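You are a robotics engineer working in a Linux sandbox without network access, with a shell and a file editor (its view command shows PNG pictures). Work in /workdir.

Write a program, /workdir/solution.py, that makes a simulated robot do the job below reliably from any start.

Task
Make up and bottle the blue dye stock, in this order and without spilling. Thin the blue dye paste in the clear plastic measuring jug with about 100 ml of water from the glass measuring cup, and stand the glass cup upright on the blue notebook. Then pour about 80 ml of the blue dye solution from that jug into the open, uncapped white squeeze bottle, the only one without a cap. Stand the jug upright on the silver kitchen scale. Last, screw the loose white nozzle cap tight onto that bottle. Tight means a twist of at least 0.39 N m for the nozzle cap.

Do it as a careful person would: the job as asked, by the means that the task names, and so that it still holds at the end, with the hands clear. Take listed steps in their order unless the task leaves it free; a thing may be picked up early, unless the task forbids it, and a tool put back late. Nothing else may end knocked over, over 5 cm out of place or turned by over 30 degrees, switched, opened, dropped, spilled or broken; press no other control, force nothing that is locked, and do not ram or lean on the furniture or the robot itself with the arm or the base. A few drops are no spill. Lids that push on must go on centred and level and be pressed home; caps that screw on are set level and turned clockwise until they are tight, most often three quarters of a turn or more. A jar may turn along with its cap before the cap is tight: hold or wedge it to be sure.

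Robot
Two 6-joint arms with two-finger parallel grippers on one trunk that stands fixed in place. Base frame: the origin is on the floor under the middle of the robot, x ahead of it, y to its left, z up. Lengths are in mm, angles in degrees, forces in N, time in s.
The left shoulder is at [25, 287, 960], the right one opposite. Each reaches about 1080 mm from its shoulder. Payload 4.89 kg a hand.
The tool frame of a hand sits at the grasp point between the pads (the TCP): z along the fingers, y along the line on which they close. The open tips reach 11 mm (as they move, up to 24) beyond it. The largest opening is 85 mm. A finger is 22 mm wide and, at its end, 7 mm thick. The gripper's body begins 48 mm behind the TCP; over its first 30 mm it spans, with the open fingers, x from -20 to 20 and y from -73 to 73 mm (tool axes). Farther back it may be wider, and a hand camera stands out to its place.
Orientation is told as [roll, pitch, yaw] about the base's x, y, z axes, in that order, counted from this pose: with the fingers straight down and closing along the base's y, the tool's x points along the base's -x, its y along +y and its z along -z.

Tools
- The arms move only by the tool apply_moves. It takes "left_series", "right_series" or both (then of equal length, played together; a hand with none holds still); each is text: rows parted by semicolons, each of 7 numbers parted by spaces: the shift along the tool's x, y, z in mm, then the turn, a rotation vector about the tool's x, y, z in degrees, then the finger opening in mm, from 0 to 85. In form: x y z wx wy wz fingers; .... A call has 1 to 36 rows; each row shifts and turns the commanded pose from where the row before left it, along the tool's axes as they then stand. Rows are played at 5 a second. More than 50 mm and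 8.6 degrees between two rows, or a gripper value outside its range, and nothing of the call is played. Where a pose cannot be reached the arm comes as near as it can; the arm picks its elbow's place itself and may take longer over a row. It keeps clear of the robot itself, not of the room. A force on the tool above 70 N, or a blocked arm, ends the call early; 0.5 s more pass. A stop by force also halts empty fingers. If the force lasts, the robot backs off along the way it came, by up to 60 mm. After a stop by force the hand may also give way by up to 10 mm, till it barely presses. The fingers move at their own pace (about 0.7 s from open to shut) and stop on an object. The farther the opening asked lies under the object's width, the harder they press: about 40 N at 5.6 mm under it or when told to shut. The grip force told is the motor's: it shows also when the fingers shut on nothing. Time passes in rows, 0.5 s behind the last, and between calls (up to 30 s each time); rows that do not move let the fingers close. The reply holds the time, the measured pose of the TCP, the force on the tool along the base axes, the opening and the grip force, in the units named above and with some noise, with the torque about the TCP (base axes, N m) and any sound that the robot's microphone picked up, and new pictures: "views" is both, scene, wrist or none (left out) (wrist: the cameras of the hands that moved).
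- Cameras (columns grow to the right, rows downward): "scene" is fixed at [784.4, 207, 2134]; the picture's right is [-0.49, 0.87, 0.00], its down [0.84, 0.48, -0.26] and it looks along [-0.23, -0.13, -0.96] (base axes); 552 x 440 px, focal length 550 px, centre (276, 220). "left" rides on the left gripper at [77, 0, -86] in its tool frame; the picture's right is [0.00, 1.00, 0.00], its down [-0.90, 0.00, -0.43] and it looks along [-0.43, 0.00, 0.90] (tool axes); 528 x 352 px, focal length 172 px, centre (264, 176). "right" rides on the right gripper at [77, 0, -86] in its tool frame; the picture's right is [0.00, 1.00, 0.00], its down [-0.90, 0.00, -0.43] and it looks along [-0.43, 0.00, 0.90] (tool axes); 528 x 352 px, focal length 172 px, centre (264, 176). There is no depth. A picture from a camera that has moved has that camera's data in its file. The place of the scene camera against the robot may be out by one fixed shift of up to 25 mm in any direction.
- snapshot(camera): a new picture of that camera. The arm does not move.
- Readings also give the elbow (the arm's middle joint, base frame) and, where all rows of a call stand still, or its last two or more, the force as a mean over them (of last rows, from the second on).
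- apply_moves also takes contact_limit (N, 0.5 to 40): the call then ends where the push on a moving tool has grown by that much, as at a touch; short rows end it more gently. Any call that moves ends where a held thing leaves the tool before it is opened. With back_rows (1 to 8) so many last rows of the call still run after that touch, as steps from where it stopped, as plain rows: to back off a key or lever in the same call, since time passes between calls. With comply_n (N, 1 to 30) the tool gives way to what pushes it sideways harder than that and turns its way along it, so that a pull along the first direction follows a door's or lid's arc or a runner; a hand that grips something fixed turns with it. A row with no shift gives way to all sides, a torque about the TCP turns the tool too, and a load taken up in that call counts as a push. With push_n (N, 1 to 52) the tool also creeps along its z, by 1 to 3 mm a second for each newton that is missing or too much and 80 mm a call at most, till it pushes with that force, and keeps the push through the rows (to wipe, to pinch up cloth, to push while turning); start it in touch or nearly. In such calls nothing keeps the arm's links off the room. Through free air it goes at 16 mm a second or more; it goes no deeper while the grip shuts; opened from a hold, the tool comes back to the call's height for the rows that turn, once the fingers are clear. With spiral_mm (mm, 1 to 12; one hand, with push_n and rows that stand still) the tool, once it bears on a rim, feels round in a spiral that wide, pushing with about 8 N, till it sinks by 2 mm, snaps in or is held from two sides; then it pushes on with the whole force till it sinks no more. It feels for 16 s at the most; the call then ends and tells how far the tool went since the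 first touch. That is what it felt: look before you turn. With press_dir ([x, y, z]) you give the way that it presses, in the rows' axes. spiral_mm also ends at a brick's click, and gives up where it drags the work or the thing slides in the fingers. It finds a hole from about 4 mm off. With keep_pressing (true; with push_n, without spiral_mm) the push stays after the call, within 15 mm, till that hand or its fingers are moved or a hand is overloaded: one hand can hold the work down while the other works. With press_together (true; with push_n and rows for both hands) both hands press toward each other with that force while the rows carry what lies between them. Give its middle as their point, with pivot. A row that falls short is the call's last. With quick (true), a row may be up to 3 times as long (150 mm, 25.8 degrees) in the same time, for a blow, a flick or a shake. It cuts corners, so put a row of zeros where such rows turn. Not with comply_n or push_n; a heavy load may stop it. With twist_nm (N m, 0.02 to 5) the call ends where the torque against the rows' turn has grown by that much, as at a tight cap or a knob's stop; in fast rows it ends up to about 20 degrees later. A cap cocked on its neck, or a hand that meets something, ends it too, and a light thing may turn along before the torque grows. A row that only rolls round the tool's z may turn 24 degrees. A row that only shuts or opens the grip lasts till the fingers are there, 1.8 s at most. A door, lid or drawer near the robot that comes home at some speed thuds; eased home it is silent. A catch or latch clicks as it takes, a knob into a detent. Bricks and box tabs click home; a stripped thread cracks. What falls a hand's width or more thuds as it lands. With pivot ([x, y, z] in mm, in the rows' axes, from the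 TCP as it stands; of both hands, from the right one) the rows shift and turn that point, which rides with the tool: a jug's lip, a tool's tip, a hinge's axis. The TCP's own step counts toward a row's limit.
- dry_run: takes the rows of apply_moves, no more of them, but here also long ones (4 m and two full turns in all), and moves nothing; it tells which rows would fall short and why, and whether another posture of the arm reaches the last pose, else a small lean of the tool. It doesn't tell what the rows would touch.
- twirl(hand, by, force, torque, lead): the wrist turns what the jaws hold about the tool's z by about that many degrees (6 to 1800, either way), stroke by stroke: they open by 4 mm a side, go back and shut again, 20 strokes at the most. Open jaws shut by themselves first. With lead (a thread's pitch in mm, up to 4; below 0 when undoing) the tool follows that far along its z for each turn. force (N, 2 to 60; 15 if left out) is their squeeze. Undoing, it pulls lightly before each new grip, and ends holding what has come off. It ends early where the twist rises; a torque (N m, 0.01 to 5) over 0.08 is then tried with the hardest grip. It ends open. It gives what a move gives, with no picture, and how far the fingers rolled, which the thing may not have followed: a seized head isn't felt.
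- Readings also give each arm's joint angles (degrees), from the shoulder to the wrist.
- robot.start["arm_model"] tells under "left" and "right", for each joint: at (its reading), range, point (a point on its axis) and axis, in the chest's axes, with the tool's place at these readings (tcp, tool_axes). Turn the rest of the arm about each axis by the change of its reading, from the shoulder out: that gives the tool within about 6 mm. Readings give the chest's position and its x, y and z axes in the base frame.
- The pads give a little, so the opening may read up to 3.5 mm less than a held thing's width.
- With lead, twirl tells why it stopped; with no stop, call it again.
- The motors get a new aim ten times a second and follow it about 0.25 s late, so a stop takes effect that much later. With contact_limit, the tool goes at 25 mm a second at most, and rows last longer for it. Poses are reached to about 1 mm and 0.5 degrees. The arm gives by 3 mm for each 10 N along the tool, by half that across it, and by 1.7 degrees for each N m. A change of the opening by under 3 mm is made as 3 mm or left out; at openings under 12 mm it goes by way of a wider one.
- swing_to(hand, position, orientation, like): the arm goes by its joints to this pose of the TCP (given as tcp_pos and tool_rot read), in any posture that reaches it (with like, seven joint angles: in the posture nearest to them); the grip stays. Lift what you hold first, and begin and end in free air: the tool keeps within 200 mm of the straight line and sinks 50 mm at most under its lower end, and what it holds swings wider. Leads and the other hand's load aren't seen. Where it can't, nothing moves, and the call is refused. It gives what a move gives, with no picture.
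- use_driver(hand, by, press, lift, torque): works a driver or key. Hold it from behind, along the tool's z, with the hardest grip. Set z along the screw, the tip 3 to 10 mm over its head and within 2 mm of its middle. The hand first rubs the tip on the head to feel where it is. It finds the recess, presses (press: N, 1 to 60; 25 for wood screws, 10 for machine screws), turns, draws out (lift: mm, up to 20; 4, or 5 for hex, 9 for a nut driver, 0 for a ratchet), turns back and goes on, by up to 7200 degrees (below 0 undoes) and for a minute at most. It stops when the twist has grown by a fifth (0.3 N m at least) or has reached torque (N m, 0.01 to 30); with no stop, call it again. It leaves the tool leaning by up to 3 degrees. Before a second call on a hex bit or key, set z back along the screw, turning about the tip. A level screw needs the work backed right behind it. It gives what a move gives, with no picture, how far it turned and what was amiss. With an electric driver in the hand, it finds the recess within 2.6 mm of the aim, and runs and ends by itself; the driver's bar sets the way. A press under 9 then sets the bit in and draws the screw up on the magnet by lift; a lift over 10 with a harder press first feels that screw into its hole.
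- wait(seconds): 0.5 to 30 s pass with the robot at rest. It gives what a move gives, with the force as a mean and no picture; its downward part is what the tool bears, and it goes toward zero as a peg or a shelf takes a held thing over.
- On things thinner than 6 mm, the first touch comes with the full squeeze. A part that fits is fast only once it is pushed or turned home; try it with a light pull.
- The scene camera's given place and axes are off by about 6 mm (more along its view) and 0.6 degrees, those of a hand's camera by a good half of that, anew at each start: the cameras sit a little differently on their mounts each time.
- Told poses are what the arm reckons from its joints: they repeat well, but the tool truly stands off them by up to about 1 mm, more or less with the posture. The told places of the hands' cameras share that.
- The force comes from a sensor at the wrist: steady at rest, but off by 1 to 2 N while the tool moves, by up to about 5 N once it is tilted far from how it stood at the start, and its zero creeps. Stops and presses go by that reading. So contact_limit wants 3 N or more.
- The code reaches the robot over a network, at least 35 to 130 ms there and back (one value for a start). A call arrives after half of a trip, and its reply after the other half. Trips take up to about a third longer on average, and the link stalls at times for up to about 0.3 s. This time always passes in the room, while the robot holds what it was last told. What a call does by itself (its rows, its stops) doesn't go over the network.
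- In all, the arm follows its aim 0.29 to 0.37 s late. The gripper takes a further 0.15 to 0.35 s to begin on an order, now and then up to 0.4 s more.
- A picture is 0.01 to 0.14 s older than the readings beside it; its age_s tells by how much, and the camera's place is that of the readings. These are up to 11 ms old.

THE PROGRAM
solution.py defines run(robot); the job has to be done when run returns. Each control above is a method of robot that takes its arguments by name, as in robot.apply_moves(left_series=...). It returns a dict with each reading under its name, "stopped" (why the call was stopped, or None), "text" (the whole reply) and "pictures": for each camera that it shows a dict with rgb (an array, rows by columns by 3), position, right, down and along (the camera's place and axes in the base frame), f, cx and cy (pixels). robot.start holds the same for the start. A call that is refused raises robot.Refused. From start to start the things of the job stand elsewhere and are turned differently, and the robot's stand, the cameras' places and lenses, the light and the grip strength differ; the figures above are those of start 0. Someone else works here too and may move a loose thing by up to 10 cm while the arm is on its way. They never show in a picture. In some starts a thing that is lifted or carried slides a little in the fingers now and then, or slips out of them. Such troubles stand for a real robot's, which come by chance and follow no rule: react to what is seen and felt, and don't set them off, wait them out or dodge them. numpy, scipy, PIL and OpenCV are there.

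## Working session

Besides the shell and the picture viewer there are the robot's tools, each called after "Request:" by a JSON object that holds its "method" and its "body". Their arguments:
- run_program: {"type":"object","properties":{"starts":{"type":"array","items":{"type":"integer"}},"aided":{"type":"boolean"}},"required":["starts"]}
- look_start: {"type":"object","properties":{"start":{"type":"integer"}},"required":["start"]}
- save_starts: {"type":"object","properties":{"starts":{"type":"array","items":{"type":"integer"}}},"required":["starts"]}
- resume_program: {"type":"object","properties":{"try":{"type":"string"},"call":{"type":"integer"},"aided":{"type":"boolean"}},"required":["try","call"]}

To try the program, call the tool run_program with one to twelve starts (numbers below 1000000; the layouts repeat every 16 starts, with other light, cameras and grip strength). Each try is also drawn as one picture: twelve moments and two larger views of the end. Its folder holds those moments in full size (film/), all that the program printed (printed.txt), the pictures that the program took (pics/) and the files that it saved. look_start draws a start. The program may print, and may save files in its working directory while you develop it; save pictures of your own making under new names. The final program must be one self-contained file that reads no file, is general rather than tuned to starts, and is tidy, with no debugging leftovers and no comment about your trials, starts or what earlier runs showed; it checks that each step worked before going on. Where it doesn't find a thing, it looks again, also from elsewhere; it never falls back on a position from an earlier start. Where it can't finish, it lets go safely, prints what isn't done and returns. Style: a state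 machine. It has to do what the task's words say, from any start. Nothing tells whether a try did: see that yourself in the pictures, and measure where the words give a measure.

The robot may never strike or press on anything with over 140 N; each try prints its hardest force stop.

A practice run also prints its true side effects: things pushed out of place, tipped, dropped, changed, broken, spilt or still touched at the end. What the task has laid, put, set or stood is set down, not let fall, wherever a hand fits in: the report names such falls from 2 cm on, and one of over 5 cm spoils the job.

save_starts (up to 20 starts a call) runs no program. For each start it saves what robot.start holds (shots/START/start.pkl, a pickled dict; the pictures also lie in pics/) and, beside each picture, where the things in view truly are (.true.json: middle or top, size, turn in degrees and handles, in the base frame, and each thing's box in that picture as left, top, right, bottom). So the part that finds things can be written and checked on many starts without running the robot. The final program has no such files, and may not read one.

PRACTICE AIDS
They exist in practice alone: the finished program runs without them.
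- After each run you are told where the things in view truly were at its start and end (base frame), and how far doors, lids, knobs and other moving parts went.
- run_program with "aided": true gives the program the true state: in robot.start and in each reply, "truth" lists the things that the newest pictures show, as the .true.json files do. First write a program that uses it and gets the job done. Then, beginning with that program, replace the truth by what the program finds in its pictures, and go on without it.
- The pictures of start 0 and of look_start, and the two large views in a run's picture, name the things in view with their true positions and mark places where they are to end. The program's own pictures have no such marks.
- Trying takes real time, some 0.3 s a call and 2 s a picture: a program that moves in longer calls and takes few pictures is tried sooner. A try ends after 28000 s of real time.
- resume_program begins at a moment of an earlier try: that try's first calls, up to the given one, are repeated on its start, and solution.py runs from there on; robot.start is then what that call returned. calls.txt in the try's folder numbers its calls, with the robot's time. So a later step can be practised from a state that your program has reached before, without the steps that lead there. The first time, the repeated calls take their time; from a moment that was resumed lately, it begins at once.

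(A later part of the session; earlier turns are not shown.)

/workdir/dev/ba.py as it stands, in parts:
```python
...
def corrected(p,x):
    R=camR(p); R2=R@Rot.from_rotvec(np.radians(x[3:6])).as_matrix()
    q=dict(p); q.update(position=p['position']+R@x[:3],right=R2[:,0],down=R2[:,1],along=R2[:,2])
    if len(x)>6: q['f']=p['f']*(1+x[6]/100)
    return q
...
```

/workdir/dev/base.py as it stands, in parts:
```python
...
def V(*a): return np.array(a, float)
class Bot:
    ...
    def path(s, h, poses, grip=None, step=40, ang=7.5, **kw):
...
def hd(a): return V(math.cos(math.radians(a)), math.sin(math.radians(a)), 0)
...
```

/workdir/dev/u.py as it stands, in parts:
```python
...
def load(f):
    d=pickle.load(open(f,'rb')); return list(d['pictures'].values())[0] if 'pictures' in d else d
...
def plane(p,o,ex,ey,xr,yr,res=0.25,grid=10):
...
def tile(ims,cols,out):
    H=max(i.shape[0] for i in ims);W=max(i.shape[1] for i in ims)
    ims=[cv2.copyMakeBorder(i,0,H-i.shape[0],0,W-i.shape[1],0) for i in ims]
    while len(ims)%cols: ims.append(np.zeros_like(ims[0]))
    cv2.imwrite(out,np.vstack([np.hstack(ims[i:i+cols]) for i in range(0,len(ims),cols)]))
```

View /workdir/dev/a.png

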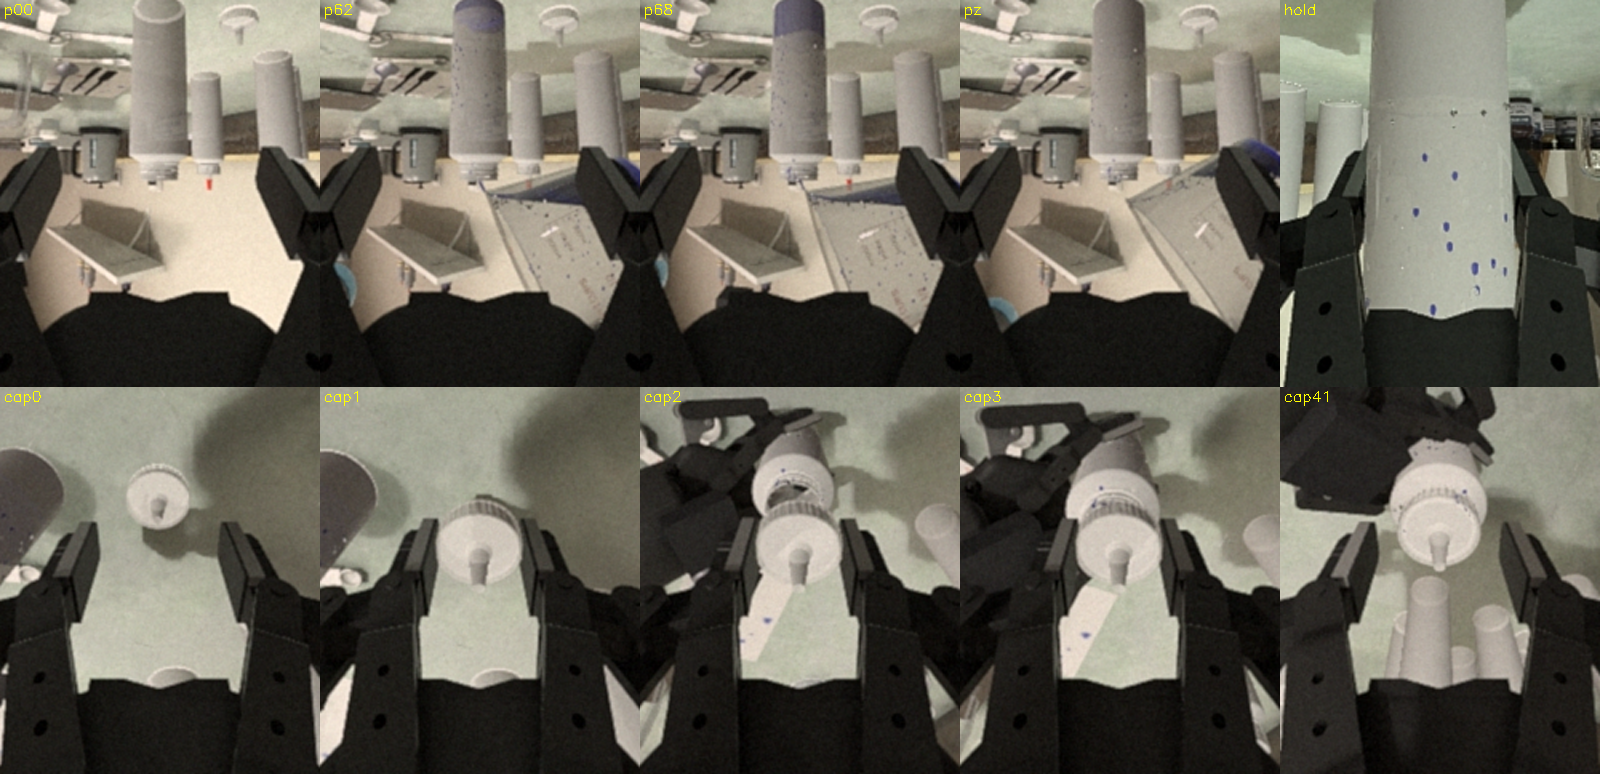

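View /workdir/dev/b.png

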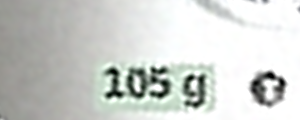

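```bash
cd /workdir; python3 - <<'E'
import sys; sys.path.insert(0,'dev')
from ba import *
cal=pickle.load(open('dev/cal.pkl','rb'))
r='runs/006_start0/'
L=lambda n: corrected(load(r+n+'.pkl'),cal[0,'left'])
ims=[plane(L(n),V(718,93,900),hd(-145),(0,0,1),(-35,35),(-15,190),0.5,0) for n in ('p00','p60','q60','p62','q62','p64','q64','p66','q66','p68','q68','pz')]
tile(ims,12,'dev/a.png')
E
```

```text
(no output)
```

View /workdir/dev/a.png

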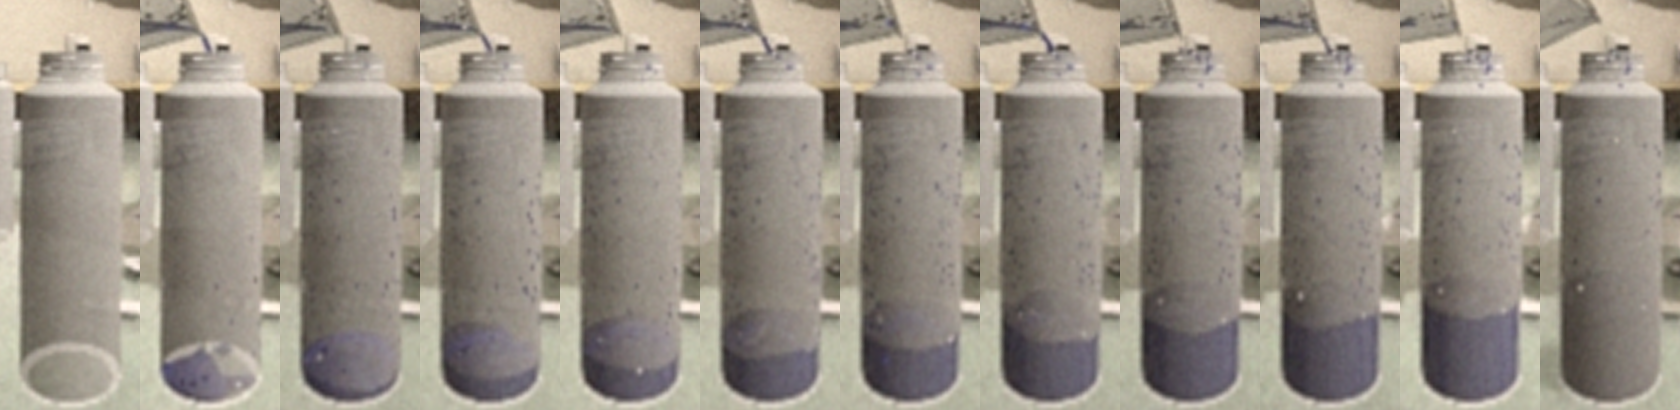

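```bash
mkdir -p /workdir/src; cd /workdir; cat > src/a_core.py <<'E'
"""Thin the blue dye paste, bottle 80 ml of it and cap the bottle.

Lengths are in mm, angles in degrees, volumes in ml.  A pose is a 4 x 4 matrix in the base frame.
The frame of a vessel lies in the middle of its bottom, with z up its axis and x toward its spout.
"""
import itertools
import math
from collections import Counter, namedtuple

import cv2
import numpy as np
from numpy.linalg import inv, norm
from scipy import ndimage
from scipy.optimize import least_squares
from scipy.spatial.transform import Rotation

COUNTER = 900.0         # height of the work top
CLUTTER = 62.0          # low things that are not looked for stay under this height
WATER_ML = 100.0
DYE_ML = 80.0
CAP_TORQUE = 0.55       # N m, with a margin over the 0.39 that counts as tight
HANDS = ("left", "right")


class Trouble(Exception):
    """A step did not work out."""


class Dropped(Trouble):
    """The thing in the hand has left it."""


# ---------------------------------------------------------------- geometry

def vec(*values):
    return np.array(values, float)


def heading(angle):
    return vec(math.cos(math.radians(angle)), math.sin(math.radians(angle)), 0)


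def pose_of(position=(0, 0, 0), rotation=np.eye(3)):
    pose = np.eye(4)
    pose[:3, :3], pose[:3, 3] = rotation, position
    return pose


def shift(x, y, z):
    return pose_of((x, y, z))


def turn(axis, angle):
    return pose_of(rotation=Rotation.from_euler(axis, angle, degrees=True).as_matrix())


def nudge(step):
    """The pose for a shift (first three numbers) and a rotation vector (last three)."""
    return pose_of(step[:3], Rotation.from_rotvec(step[3:6], degrees=True).as_matrix())


def step_between(a, b):
    """The shift and rotation vector that lead from pose a to pose b, in the axes of a."""
    delta = inv(a) @ b
    return np.r_[delta[:3, 3], Rotation.from_matrix(delta[:3, :3]).as_rotvec(degrees=True)]


def standing(x, y, yaw=0.0, z=COUNTER):
    return shift(x, y, z) @ turn("z", yaw)


def raised(pose, by):
    return shift(0, 0, by) @ pose


def place(pose, points):
    return np.asarray(points, float) @ pose[:3, :3].T + pose[:3, 3]


def yaw_of(pose):
    return math.degrees(math.atan2(pose[1, 0], pose[0, 0]))


def tilt_of(pose):
    return math.degrees(math.acos(min(1.0, pose[2, 2])))


def wrap(angle):
    return (angle + 180.0) % 360.0 - 180.0


def apart(a, b):
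    """Level distance between two poses."""
    return norm(a[:2, 3] - b[:2, 3])


def ring(radius, z, angles):
    a = np.radians(angles)
    return np.column_stack(np.broadcast_arrays(radius * np.cos(a), radius * np.sin(a), z))


def blend(a, b, fractions, long_way=False):
    """Poses on the straight line from a to b.  The turn about the vertical is kept apart from the
    rest of the rotation, so that a thing that is upright at both ends stays upright in between."""
    t = np.asarray(fractions, float)[:, None]
    quat = Rotation.from_matrix(b[:3, :3] @ a[:3, :3].T).as_quat()
    twist = wrap(2 * math.degrees(math.atan2(quat[2], quat[3])))
    if long_way:
        twist -= math.copysign(360.0, twist)
    swing = Rotation.from_matrix((turn("z", -twist) @ b)[:3, :3] @ a[:3, :3].T).as_rotvec()
    spin = Rotation.from_rotvec(t * vec(0, 0, twist), degrees=True) * Rotation.from_rotvec(t * swing)
    poses = np.tile(np.eye(4), (len(t), 1, 1))
    poses[:, :3, :3] = spin.as_matrix() @ a[:3, :3]
    poses[:, :3, 3] = a[:3, 3] + t * (b[:3, 3] - a[:3, 3])
    return poses


def line(a, b, long_way=False):
    """A path of closely spaced poses from a to b."""
    step = step_between(a, b)
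    angle = 360.0 - norm(step[3:]) if long_way else norm(step[3:])
    count = 2 + int(max(norm(step[:3]) / 12, angle / 5))
    return blend(a, b, np.linspace(0, 1, count), long_way)


DOWN = turn("y", 180)   # fingers straight down, closing along y


# ---------------------------------------------------------------- the arms

SHOULDER = vec(60, 420, 960)    # on the first joint's axis of the left arm; the right one is its mirror image
UPPER_ARM, FOREARM, WRIST_OFFSET, WRIST_LINK, TOOL_LENGTH = 425.0, 392.0, 134.0, 100.0, 242.0
JOINT_RANGE = np.array([[-100, 100], [-60, 105], [9, 158], [-60, 267], [14, 166], [-171, 171]], float)
UP = vec(0, 0, 1)


def posture(hand, poses):
    """Joint angles (NaN where out of reach) and centres of spheres along the arm, for tool poses."""
    side = vec(1, 1 if hand == "left" else -1, 1)
    x, z, tcp = (poses[:, :3, k] * side for k in (0, 2, 3))
    wrist = tcp - TOOL_LENGTH * z - SHOULDER
    with np.errstate(invalid="ignore"):
        pan = np.arctan2(wrist[:, 1], wrist[:, 0]) + np.arcsin(WRIST_OFFSET / np.hypot(*wrist[:, :2].T))
        out = np.column_stack([np.cos(pan), np.sin(pan), 0 * pan])
        across = np.cross(UP, out)
        pitch = np.arctan2(-(z * out).sum(1), -z[:, 2])
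        link = np.cos(pitch)[:, None] * out - np.sin(pitch)[:, None] * UP
        end = wrist + WRIST_OFFSET * across - WRIST_LINK * link
        reach, height = (end * out).sum(1), end[:, 2]
        bend = np.arccos((reach ** 2 + height ** 2 - UPPER_ARM ** 2 - FOREARM ** 2) / (2 * UPPER_ARM * FOREARM))
        lift = np.arctan2(reach, height) - np.arctan2(FOREARM * np.sin(bend), UPPER_ARM + FOREARM * np.cos(bend))
        joints = np.degrees(np.column_stack([
            -pan, lift, bend, lift + bend - pitch, np.arccos(-(z * across).sum(1)),
            np.arctan2((x * np.cross(z, link)).sum(1), -(x * link).sum(1))]))
    elbow = UPPER_ARM * (np.sin(lift)[:, None] * out + np.cos(lift)[:, None] * UP)
    centres = [elbow + t * (end - elbow) for t in np.linspace(0, 1, 7)]
    centres += [end - d * across for d in (70, 140)] + [wrist - 50 * link]
    centres += [t * elbow - 138 * across for t in (0.5, 0.75, 1.0)]
    return joints, (np.stack(centres, 1) + SHOULDER) * side


ARM_RADII = vec(70, 55, 50, 50, 50, 50, 55, 52, 55, 50, 65, 65, 75)


def slack(joints):
    """Per pose, how many degrees the tightest joint is from its limit; negative where out of reach."""
    room = np.minimum(joints - JOINT_RANGE[:, 0], JOINT_RANGE[:, 1] - joints).min(1)
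    return np.nan_to_num(room, nan=-99.0)


def fingertip(opening):
    """How far the fingertips reach beyond the TCP."""
    return 24.0 - 13.0 * (opening / 85.0) ** 2.4


def hand_spheres(opening):
    """The gripper with its camera as spheres (x, y, z, radius) in the tool frame."""
    tip, half, share = fingertip(opening), opening / 2, opening / 85.0
    knuckle, crank = vec(half + 21, tip - 53), vec(50 + 7 * share, -65 - 22 * share)
    spheres = [(80, 0, -98, 28), (52, 0, -118, 18), (0, 0, -105, 39), (0, 0, -135, 40), (0, 0, -170, 44),
               (0, 0, -205, 46), (0, 0, -245, 54)]
    for x, y in itertools.product((-1, 1), repeat=2):
        spheres += [(4 * x, y * (half + 7), tip - back, 8) for back in (8, 20, 32)]
        spheres += [(8 * x, y * r, z, 13) for r, z in (knuckle, (knuckle + crank) / 2, crank)]
        spheres += [(8 * x, 18 * y, -70, 24)]
    return np.array(spheres, float)


# ---------------------------------------------------------------- the things

Vessel = namedtuple("Vessel", "name height rim foot lip handle")
CUP = Vessel("glass cup", 86.0, 39.5, 32.0, 46.0, 66.0)     # radii of rim and foot, reach of spout and handle
JUG = Vessel("jug", 112.0, 55.5, 40.0, 66.0, 91.0)
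BOTTLE_RADIUS, BOTTLE_SHOULDER, BOTTLE_HEIGHT, NECK_RADIUS = 25.5, 140.0, 161.0, 17.0
CAPPED_HEIGHT = 188.0
CAP_RADIUS, CAP_SKIRT, CAP_HEIGHT = 19.0, 12.0, 34.0
NOTEBOOK_SIZE, NOTEBOOK_HEIGHT = (148.0, 210.0), 13.0
SCALE_SIZE, SCALE_HEIGHT = (220.0, 170.0), 18.0


def vessel_spheres(vessel):
    """The wall, spout and handle of a vessel as small spheres in its own frame."""
    size, parts = 6.0, []
    for t in np.linspace(0, 1, 7):
        radius = vessel.foot + t * (vessel.rim - vessel.foot) - size + 1
        z = size - 1 + t * (vessel.height - 2 * size + 2)
        parts.append(ring(radius, z, np.arange(0, 360, 20)))
        parts.append([(radius + t * (vessel.lip - vessel.rim - 2), 0, z), (size - vessel.handle, 0, max(z, 30))])
    centres = np.vstack(parts)
    return np.column_stack([centres, np.full(len(centres), size)])


CAP_SPHERES = np.array([(*p, 7.0) for p in ring(CAP_RADIUS - 6, 6, np.arange(0, 360, 45))])


def post(centre, radius, top):
    """An upright cylinder that stands on the counter: x, y, radius, height of its top."""
    return centre[0], centre[1], radius, top


def vessel_posts(vessel, pose):
    top = pose[2, 3] + vessel.height
    handle, spout = place(pose, [(15 - vessel.handle, 0, 0), (vessel.lip - 14, 0, 0)])
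    return [post(pose[:3, 3], vessel.rim, top), post(handle, 17, top), post(spout, 15, top)]


def bottle_posts(pose, height=BOTTLE_HEIGHT):
    return [post(pose[:3, 3], BOTTLE_RADIUS, COUNTER + BOTTLE_SHOULDER + 3),
            post(pose[:3, 3], CAP_RADIUS, COUNTER + height)]


def gap_to_posts(centres, radii, posts):
    """Per pose, the least distance of spheres (centres: poses x spheres x 3) from posts."""
    gap = np.full(len(centres), 500.0)
    for x, y, radius, top in posts:
        level, above = np.hypot(centres[..., 0] - x, centres[..., 1] - y) - radius, centres[..., 2] - top
        outside = np.hypot(np.maximum(level, 0), np.maximum(above, 0))
        gap = np.minimum(gap, (outside + np.minimum(np.maximum(level, above), 0) - radii).min(1))
    return gap


def gap_to_spheres(centres, radii, others):
    """Per pose, the least distance of spheres from other spheres (rows of x, y, z, radius)."""
    flat = centres.reshape(-1, 3)
    square = (flat ** 2).sum(1)[:, None] - 2 * flat @ others[:, :3].T + (others[:, :3] ** 2).sum(1)
    nearest = (np.sqrt(np.maximum(square, 0)) - others[:, 3]).min(1)
    return (nearest.reshape(centres.shape[:2]) - radii).min(1)


# ---------------------------------------------------------------- moving

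BRISK, CARRY, GENTLE = (45.0, 8.0), (18.0, 4.5), (8.0, 2.5)     # mm and degrees a row
Load = namedtuple("Load", "name spheres grasp width")           # grasp: the tool's pose in the thing's frame


class Arm:
    """One arm: its readings, what it holds, and motion that keeps clear of the known things."""

    def __init__(self, cell, hand):
        self.cell, self.hand = cell, hand
        self.order = 85.0       # the opening asked of the fingers
        self.load = None

    def reading(self, name):
        return np.array(self.cell.readings[f"{self.hand}_{name}"], float)

    @property
    def pose(self):
        rotation = Rotation.from_euler("xyz", self.reading("tool_rot"), degrees=True).as_matrix()
        return pose_of(self.reading("tcp_pos"), rotation) @ DOWN

    @property
    def opening(self):
        return float(np.clip(self.reading("grip_width"), 0, 85))

    @property
    def joints(self):
        return np.delete(self.reading("joint angles"), 2)

    @property
    def other(self):
        return next(arm for arm in self.cell.arms.values() if arm is not self)

    @property
    def held_pose(self):
        return self.pose @ inv(self.load.grasp)

    def body(self, poses, opening=None, with_load=True):
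        """Joint angles, and centres and radii of the spheres of hand, load and arm, at tool poses."""
        spheres = hand_spheres(self.opening if opening is None else opening)
        if self.load and with_load:
            load = np.column_stack([place(inv(self.load.grasp), self.load.spheres[:, :3]), self.load.spheres[:, 3]])
            spheres = np.vstack([spheres, load])
        joints, links = posture(self.hand, poses)
        centres = spheres[:, :3] @ poses[:, :3, :3].transpose(0, 2, 1) + poses[:, None, :3, 3]
        return joints, np.concatenate([centres, np.nan_to_num(links, nan=5000.0)], 1), np.r_[spheres[:, 3], ARM_RADII]

    def spheres(self, poses=None):
        """The room that the arm takes up now, or along some poses, as rows of x, y, z, radius."""
        _, centres, radii = self.body(self.pose[None] if poses is None else poses)
        return np.column_stack([centres.reshape(-1, 3), np.tile(radii, len(centres))])

    def gaps(self, poses, opening=None, ignore=(), floor=COUNTER + CLUTTER, avoid=None):
        """Per pose, the clearance from things, from the other arm (or avoid) and from a floor level."""
        _, centres, radii = self.body(poses, opening)
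        gap = gap_to_posts(centres, radii, self.cell.obstacles(ignore))
        gap = np.minimum(gap, (centres[..., 2] - radii).min(1) - floor + 20)
        return np.minimum(gap, gap_to_spheres(centres, radii, self.other.spheres() if avoid is None else avoid))

    def reaches(self, poses, spare=0.0):
        """Whether the arm can go through these poses in one posture."""
        joints = posture(self.hand, poses)[0]
        return slack(joints).min() > spare and (np.abs(np.diff(joints, axis=0)) < 90).all()

    def play(self, rows, **options):
        """Play rows of shifts and turns; returns why the call was stopped, or None."""
        series = "; ".join(" ".join(f"{v:.3f}" for v in (*row, self.order)) for row in rows)
        stopped = self.cell.call("apply_moves", **{f"{self.hand}_series": series}, **options)["stopped"]
        if self.load and self.opening < self.load.width - 6:
            name, self.load = self.load.name, None
            raise Dropped(f"the {name} slipped out of the {self.hand} hand")
        return stopped

    def follow(self, path, speed=BRISK, touch=None):
        """Go along a path with a soft start and stop.  With touch (N) the move may end at a contact,
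        and the result tells whether it did."""
        path = np.concatenate([self.pose[None], path])
        turns = Rotation.from_matrix(path[:-1, :3, :3].transpose(0, 2, 1) @ path[1:, :3, :3]).magnitude()
        lengths = np.maximum(norm(np.diff(path[:, :3, 3], axis=0), axis=1) / speed[0], np.degrees(turns) / speed[1])
        along = np.r_[0, np.cumsum(lengths + 1e-6)]
        ends = np.linspace(0, along[-1], 1 + math.ceil(along[-1] / 32))
        for begin, end in zip(ends, ends[1:]):
            count = math.ceil(end - begin) + (3 if end - begin > 1 else 1)
            ramp = np.minimum(1, (np.minimum(np.arange(count), np.arange(count)[::-1]) + 1) / 3)
            index = np.interp(begin + (end - begin) * np.cumsum(ramp) / ramp.sum(), along, np.arange(len(path)))
            whole = np.minimum(index.astype(int), len(path) - 2)
            poses = [self.pose] + [blend(path[i], path[i + 1], [t])[0] for i, t in zip(whole, index - whole)]
            rows = np.array([step_between(a, b) for a, b in zip(poses, poses[1:])])
            rows /= np.maximum(1, np.maximum(norm(rows[:, :3], axis=1) / 49.5, norm(rows[:, 3:], axis=1) / 8.5))[:, None]
            stopped = self.play(rows, **({"contact_limit": touch} if touch else {}))
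            if stopped and touch:
                return True
            if stopped:
                raise Trouble(f"the {self.hand} arm was stopped: {stopped}")
            if norm(self.pose[:3, 3] - poses[-1][:3, 3]) > 20:
                raise Trouble(f"the {self.hand} arm fell short of its path")
        return False

    def move(self, goal, speed=BRISK, touch=None):
        return self.follow(line(self.pose, goal)[1:], speed, touch)

    def settle(self, goal, tolerance=0.6):
        """Take out what is left of the distance to a goal."""
        for _ in range(2):
            step = step_between(self.pose, goal)
            if norm(step[:3]) < tolerance and norm(step[3:]) < tolerance / 2:
                break
            self.move(goal, GENTLE)

    def grip(self, opening):
        self.order = opening
        self.play(np.zeros((3, 6)))

    def routes(self, start, goal):
        """Ways from start to goal as lists of corner poses, the shortest first."""
        a, b = start[:3, 3], goal[:3, 3]
        top, middle = max(a[2], b[2]), (a + b) / 2
        sides = [vec(0, 0, 0)] + [r * heading(angle) for r in (70, 140, 220) for angle in range(0, 360, 45)]
        options = []
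        for rise, side, steep in itertools.product((0, 25, 55, 90, 135, 190), sides, (0.0, 0.5, 1.0)):
            level = top + rise
            points = [a, a + UP * steep * (level - a[2]), vec(*(middle + side)[:2], level),
                      b + UP * steep * (level - b[2]), b]
            options.append((norm(np.diff(points, axis=0), axis=1).sum(), points))
        options.sort(key=lambda option: option[0])
        for shares in ((0.5,), (0.0, 1.0)):
            for _, points in options:
                yield from ((points, share) for share in shares)

    def plan(self, goal, start=None, margin=18.0, **clearance):
        """A path to a goal that the arm can follow with room to spare, or None.  Near its ends it
        may be as close to things as the ends themselves are."""
        start = self.pose if start is None else start
        ends = np.array([start, goal])
        joints, end_gaps = posture(self.hand, ends)[0], self.gaps(ends, **clearance)
        if slack(joints)[1] <= 0 or end_gaps[1] < 0:
            return None
        spare = min(0.0, slack(joints)[0] - 1.5)
        rolls = [np.nanmax(np.abs(np.diff(np.r_[joints[0, 5], self.rolls(start, goal, way), joints[1, 5]])), initial=0)
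                 for way in (False, True)]
        long_way = rolls[0] > 150 and rolls[1] < rolls[0]
        best, best_lack = None, 0.6 * margin
        for points, share in self.routes(start, goal):
            corners = blend(start, goal, [0, 0, share, 1, 1], long_way)
            corners[:, :3, 3] = points
            if slack(posture(self.hand, corners)[0]).min() <= spare:
                continue
            path = self.join(start, goal, corners, share, long_way)
            if not self.reaches(path, spare):
                continue
            distance = norm(path[:, None, :3, 3] - ends[:, :3, 3], axis=2)
            wanted = np.minimum(margin, (end_gaps - 1.5 + 0.15 * distance).min(1))
            lack = ((wanted - self.gaps(path, **clearance)) * margin / np.maximum(wanted, 4)).max()
            if lack <= 0:
                return path
            if lack < best_lack:
                best, best_lack = path, lack
        return best

    def rolls(self, start, goal, long_way):
        """The last joint's angles while the tool turns from start to goal, near the shoulder."""
        poses = blend(start, goal, np.linspace(0, 1, 24), long_way)
        for _ in range(6):
            joints = posture(self.hand, poses)[0]
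            poses[np.isnan(joints).any(1), 0, 3] -= 50
        return joints[:, 5]

    @staticmethod
    def join(start, goal, corners, share, long_way):
        """The path through corner points; share of the turn is done at the middle one."""
        points, shares = corners[:, :3, 3], vec(0, 0, share, 1, 1)
        angle = norm(step_between(start, goal)[3:])
        angle = 360 - angle if long_way else angle
        counts = np.maximum(norm(np.diff(points, axis=0), axis=1) / 12, np.diff(shares) * angle / 5)
        index = np.concatenate([[0]] + [k + np.linspace(0, 1, math.ceil(n) + 1)[1:] for k, n in enumerate(counts)])
        path = blend(start, goal, np.interp(index, range(5), shares), long_way)
        path[:, :3, 3] = np.column_stack([np.interp(index, range(5), points[:, k]) for k in range(3)])
        return path

    def travel(self, goals, **clearance):
        """Go to the first of some goals to which a clear way is found; returns its index."""
        for index, goal in enumerate(goals):
            path = self.plan(goal, **clearance)
            if path is not None:
                self.follow(path[1:], CARRY if self.load else BRISK)
                return index
        raise Trouble(f"no clear way for the {self.hand} arm")

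    def park(self):
        """Withdraw the hand to the robot's side of the counter."""
        side = 1 if self.hand == "left" else -1
        self.travel([standing(x, side * y, z=z) @ DOWN for x, y, z in ((360, 400, 1200), (400, 300, 1260))])
E
```

```text
(no output)
```

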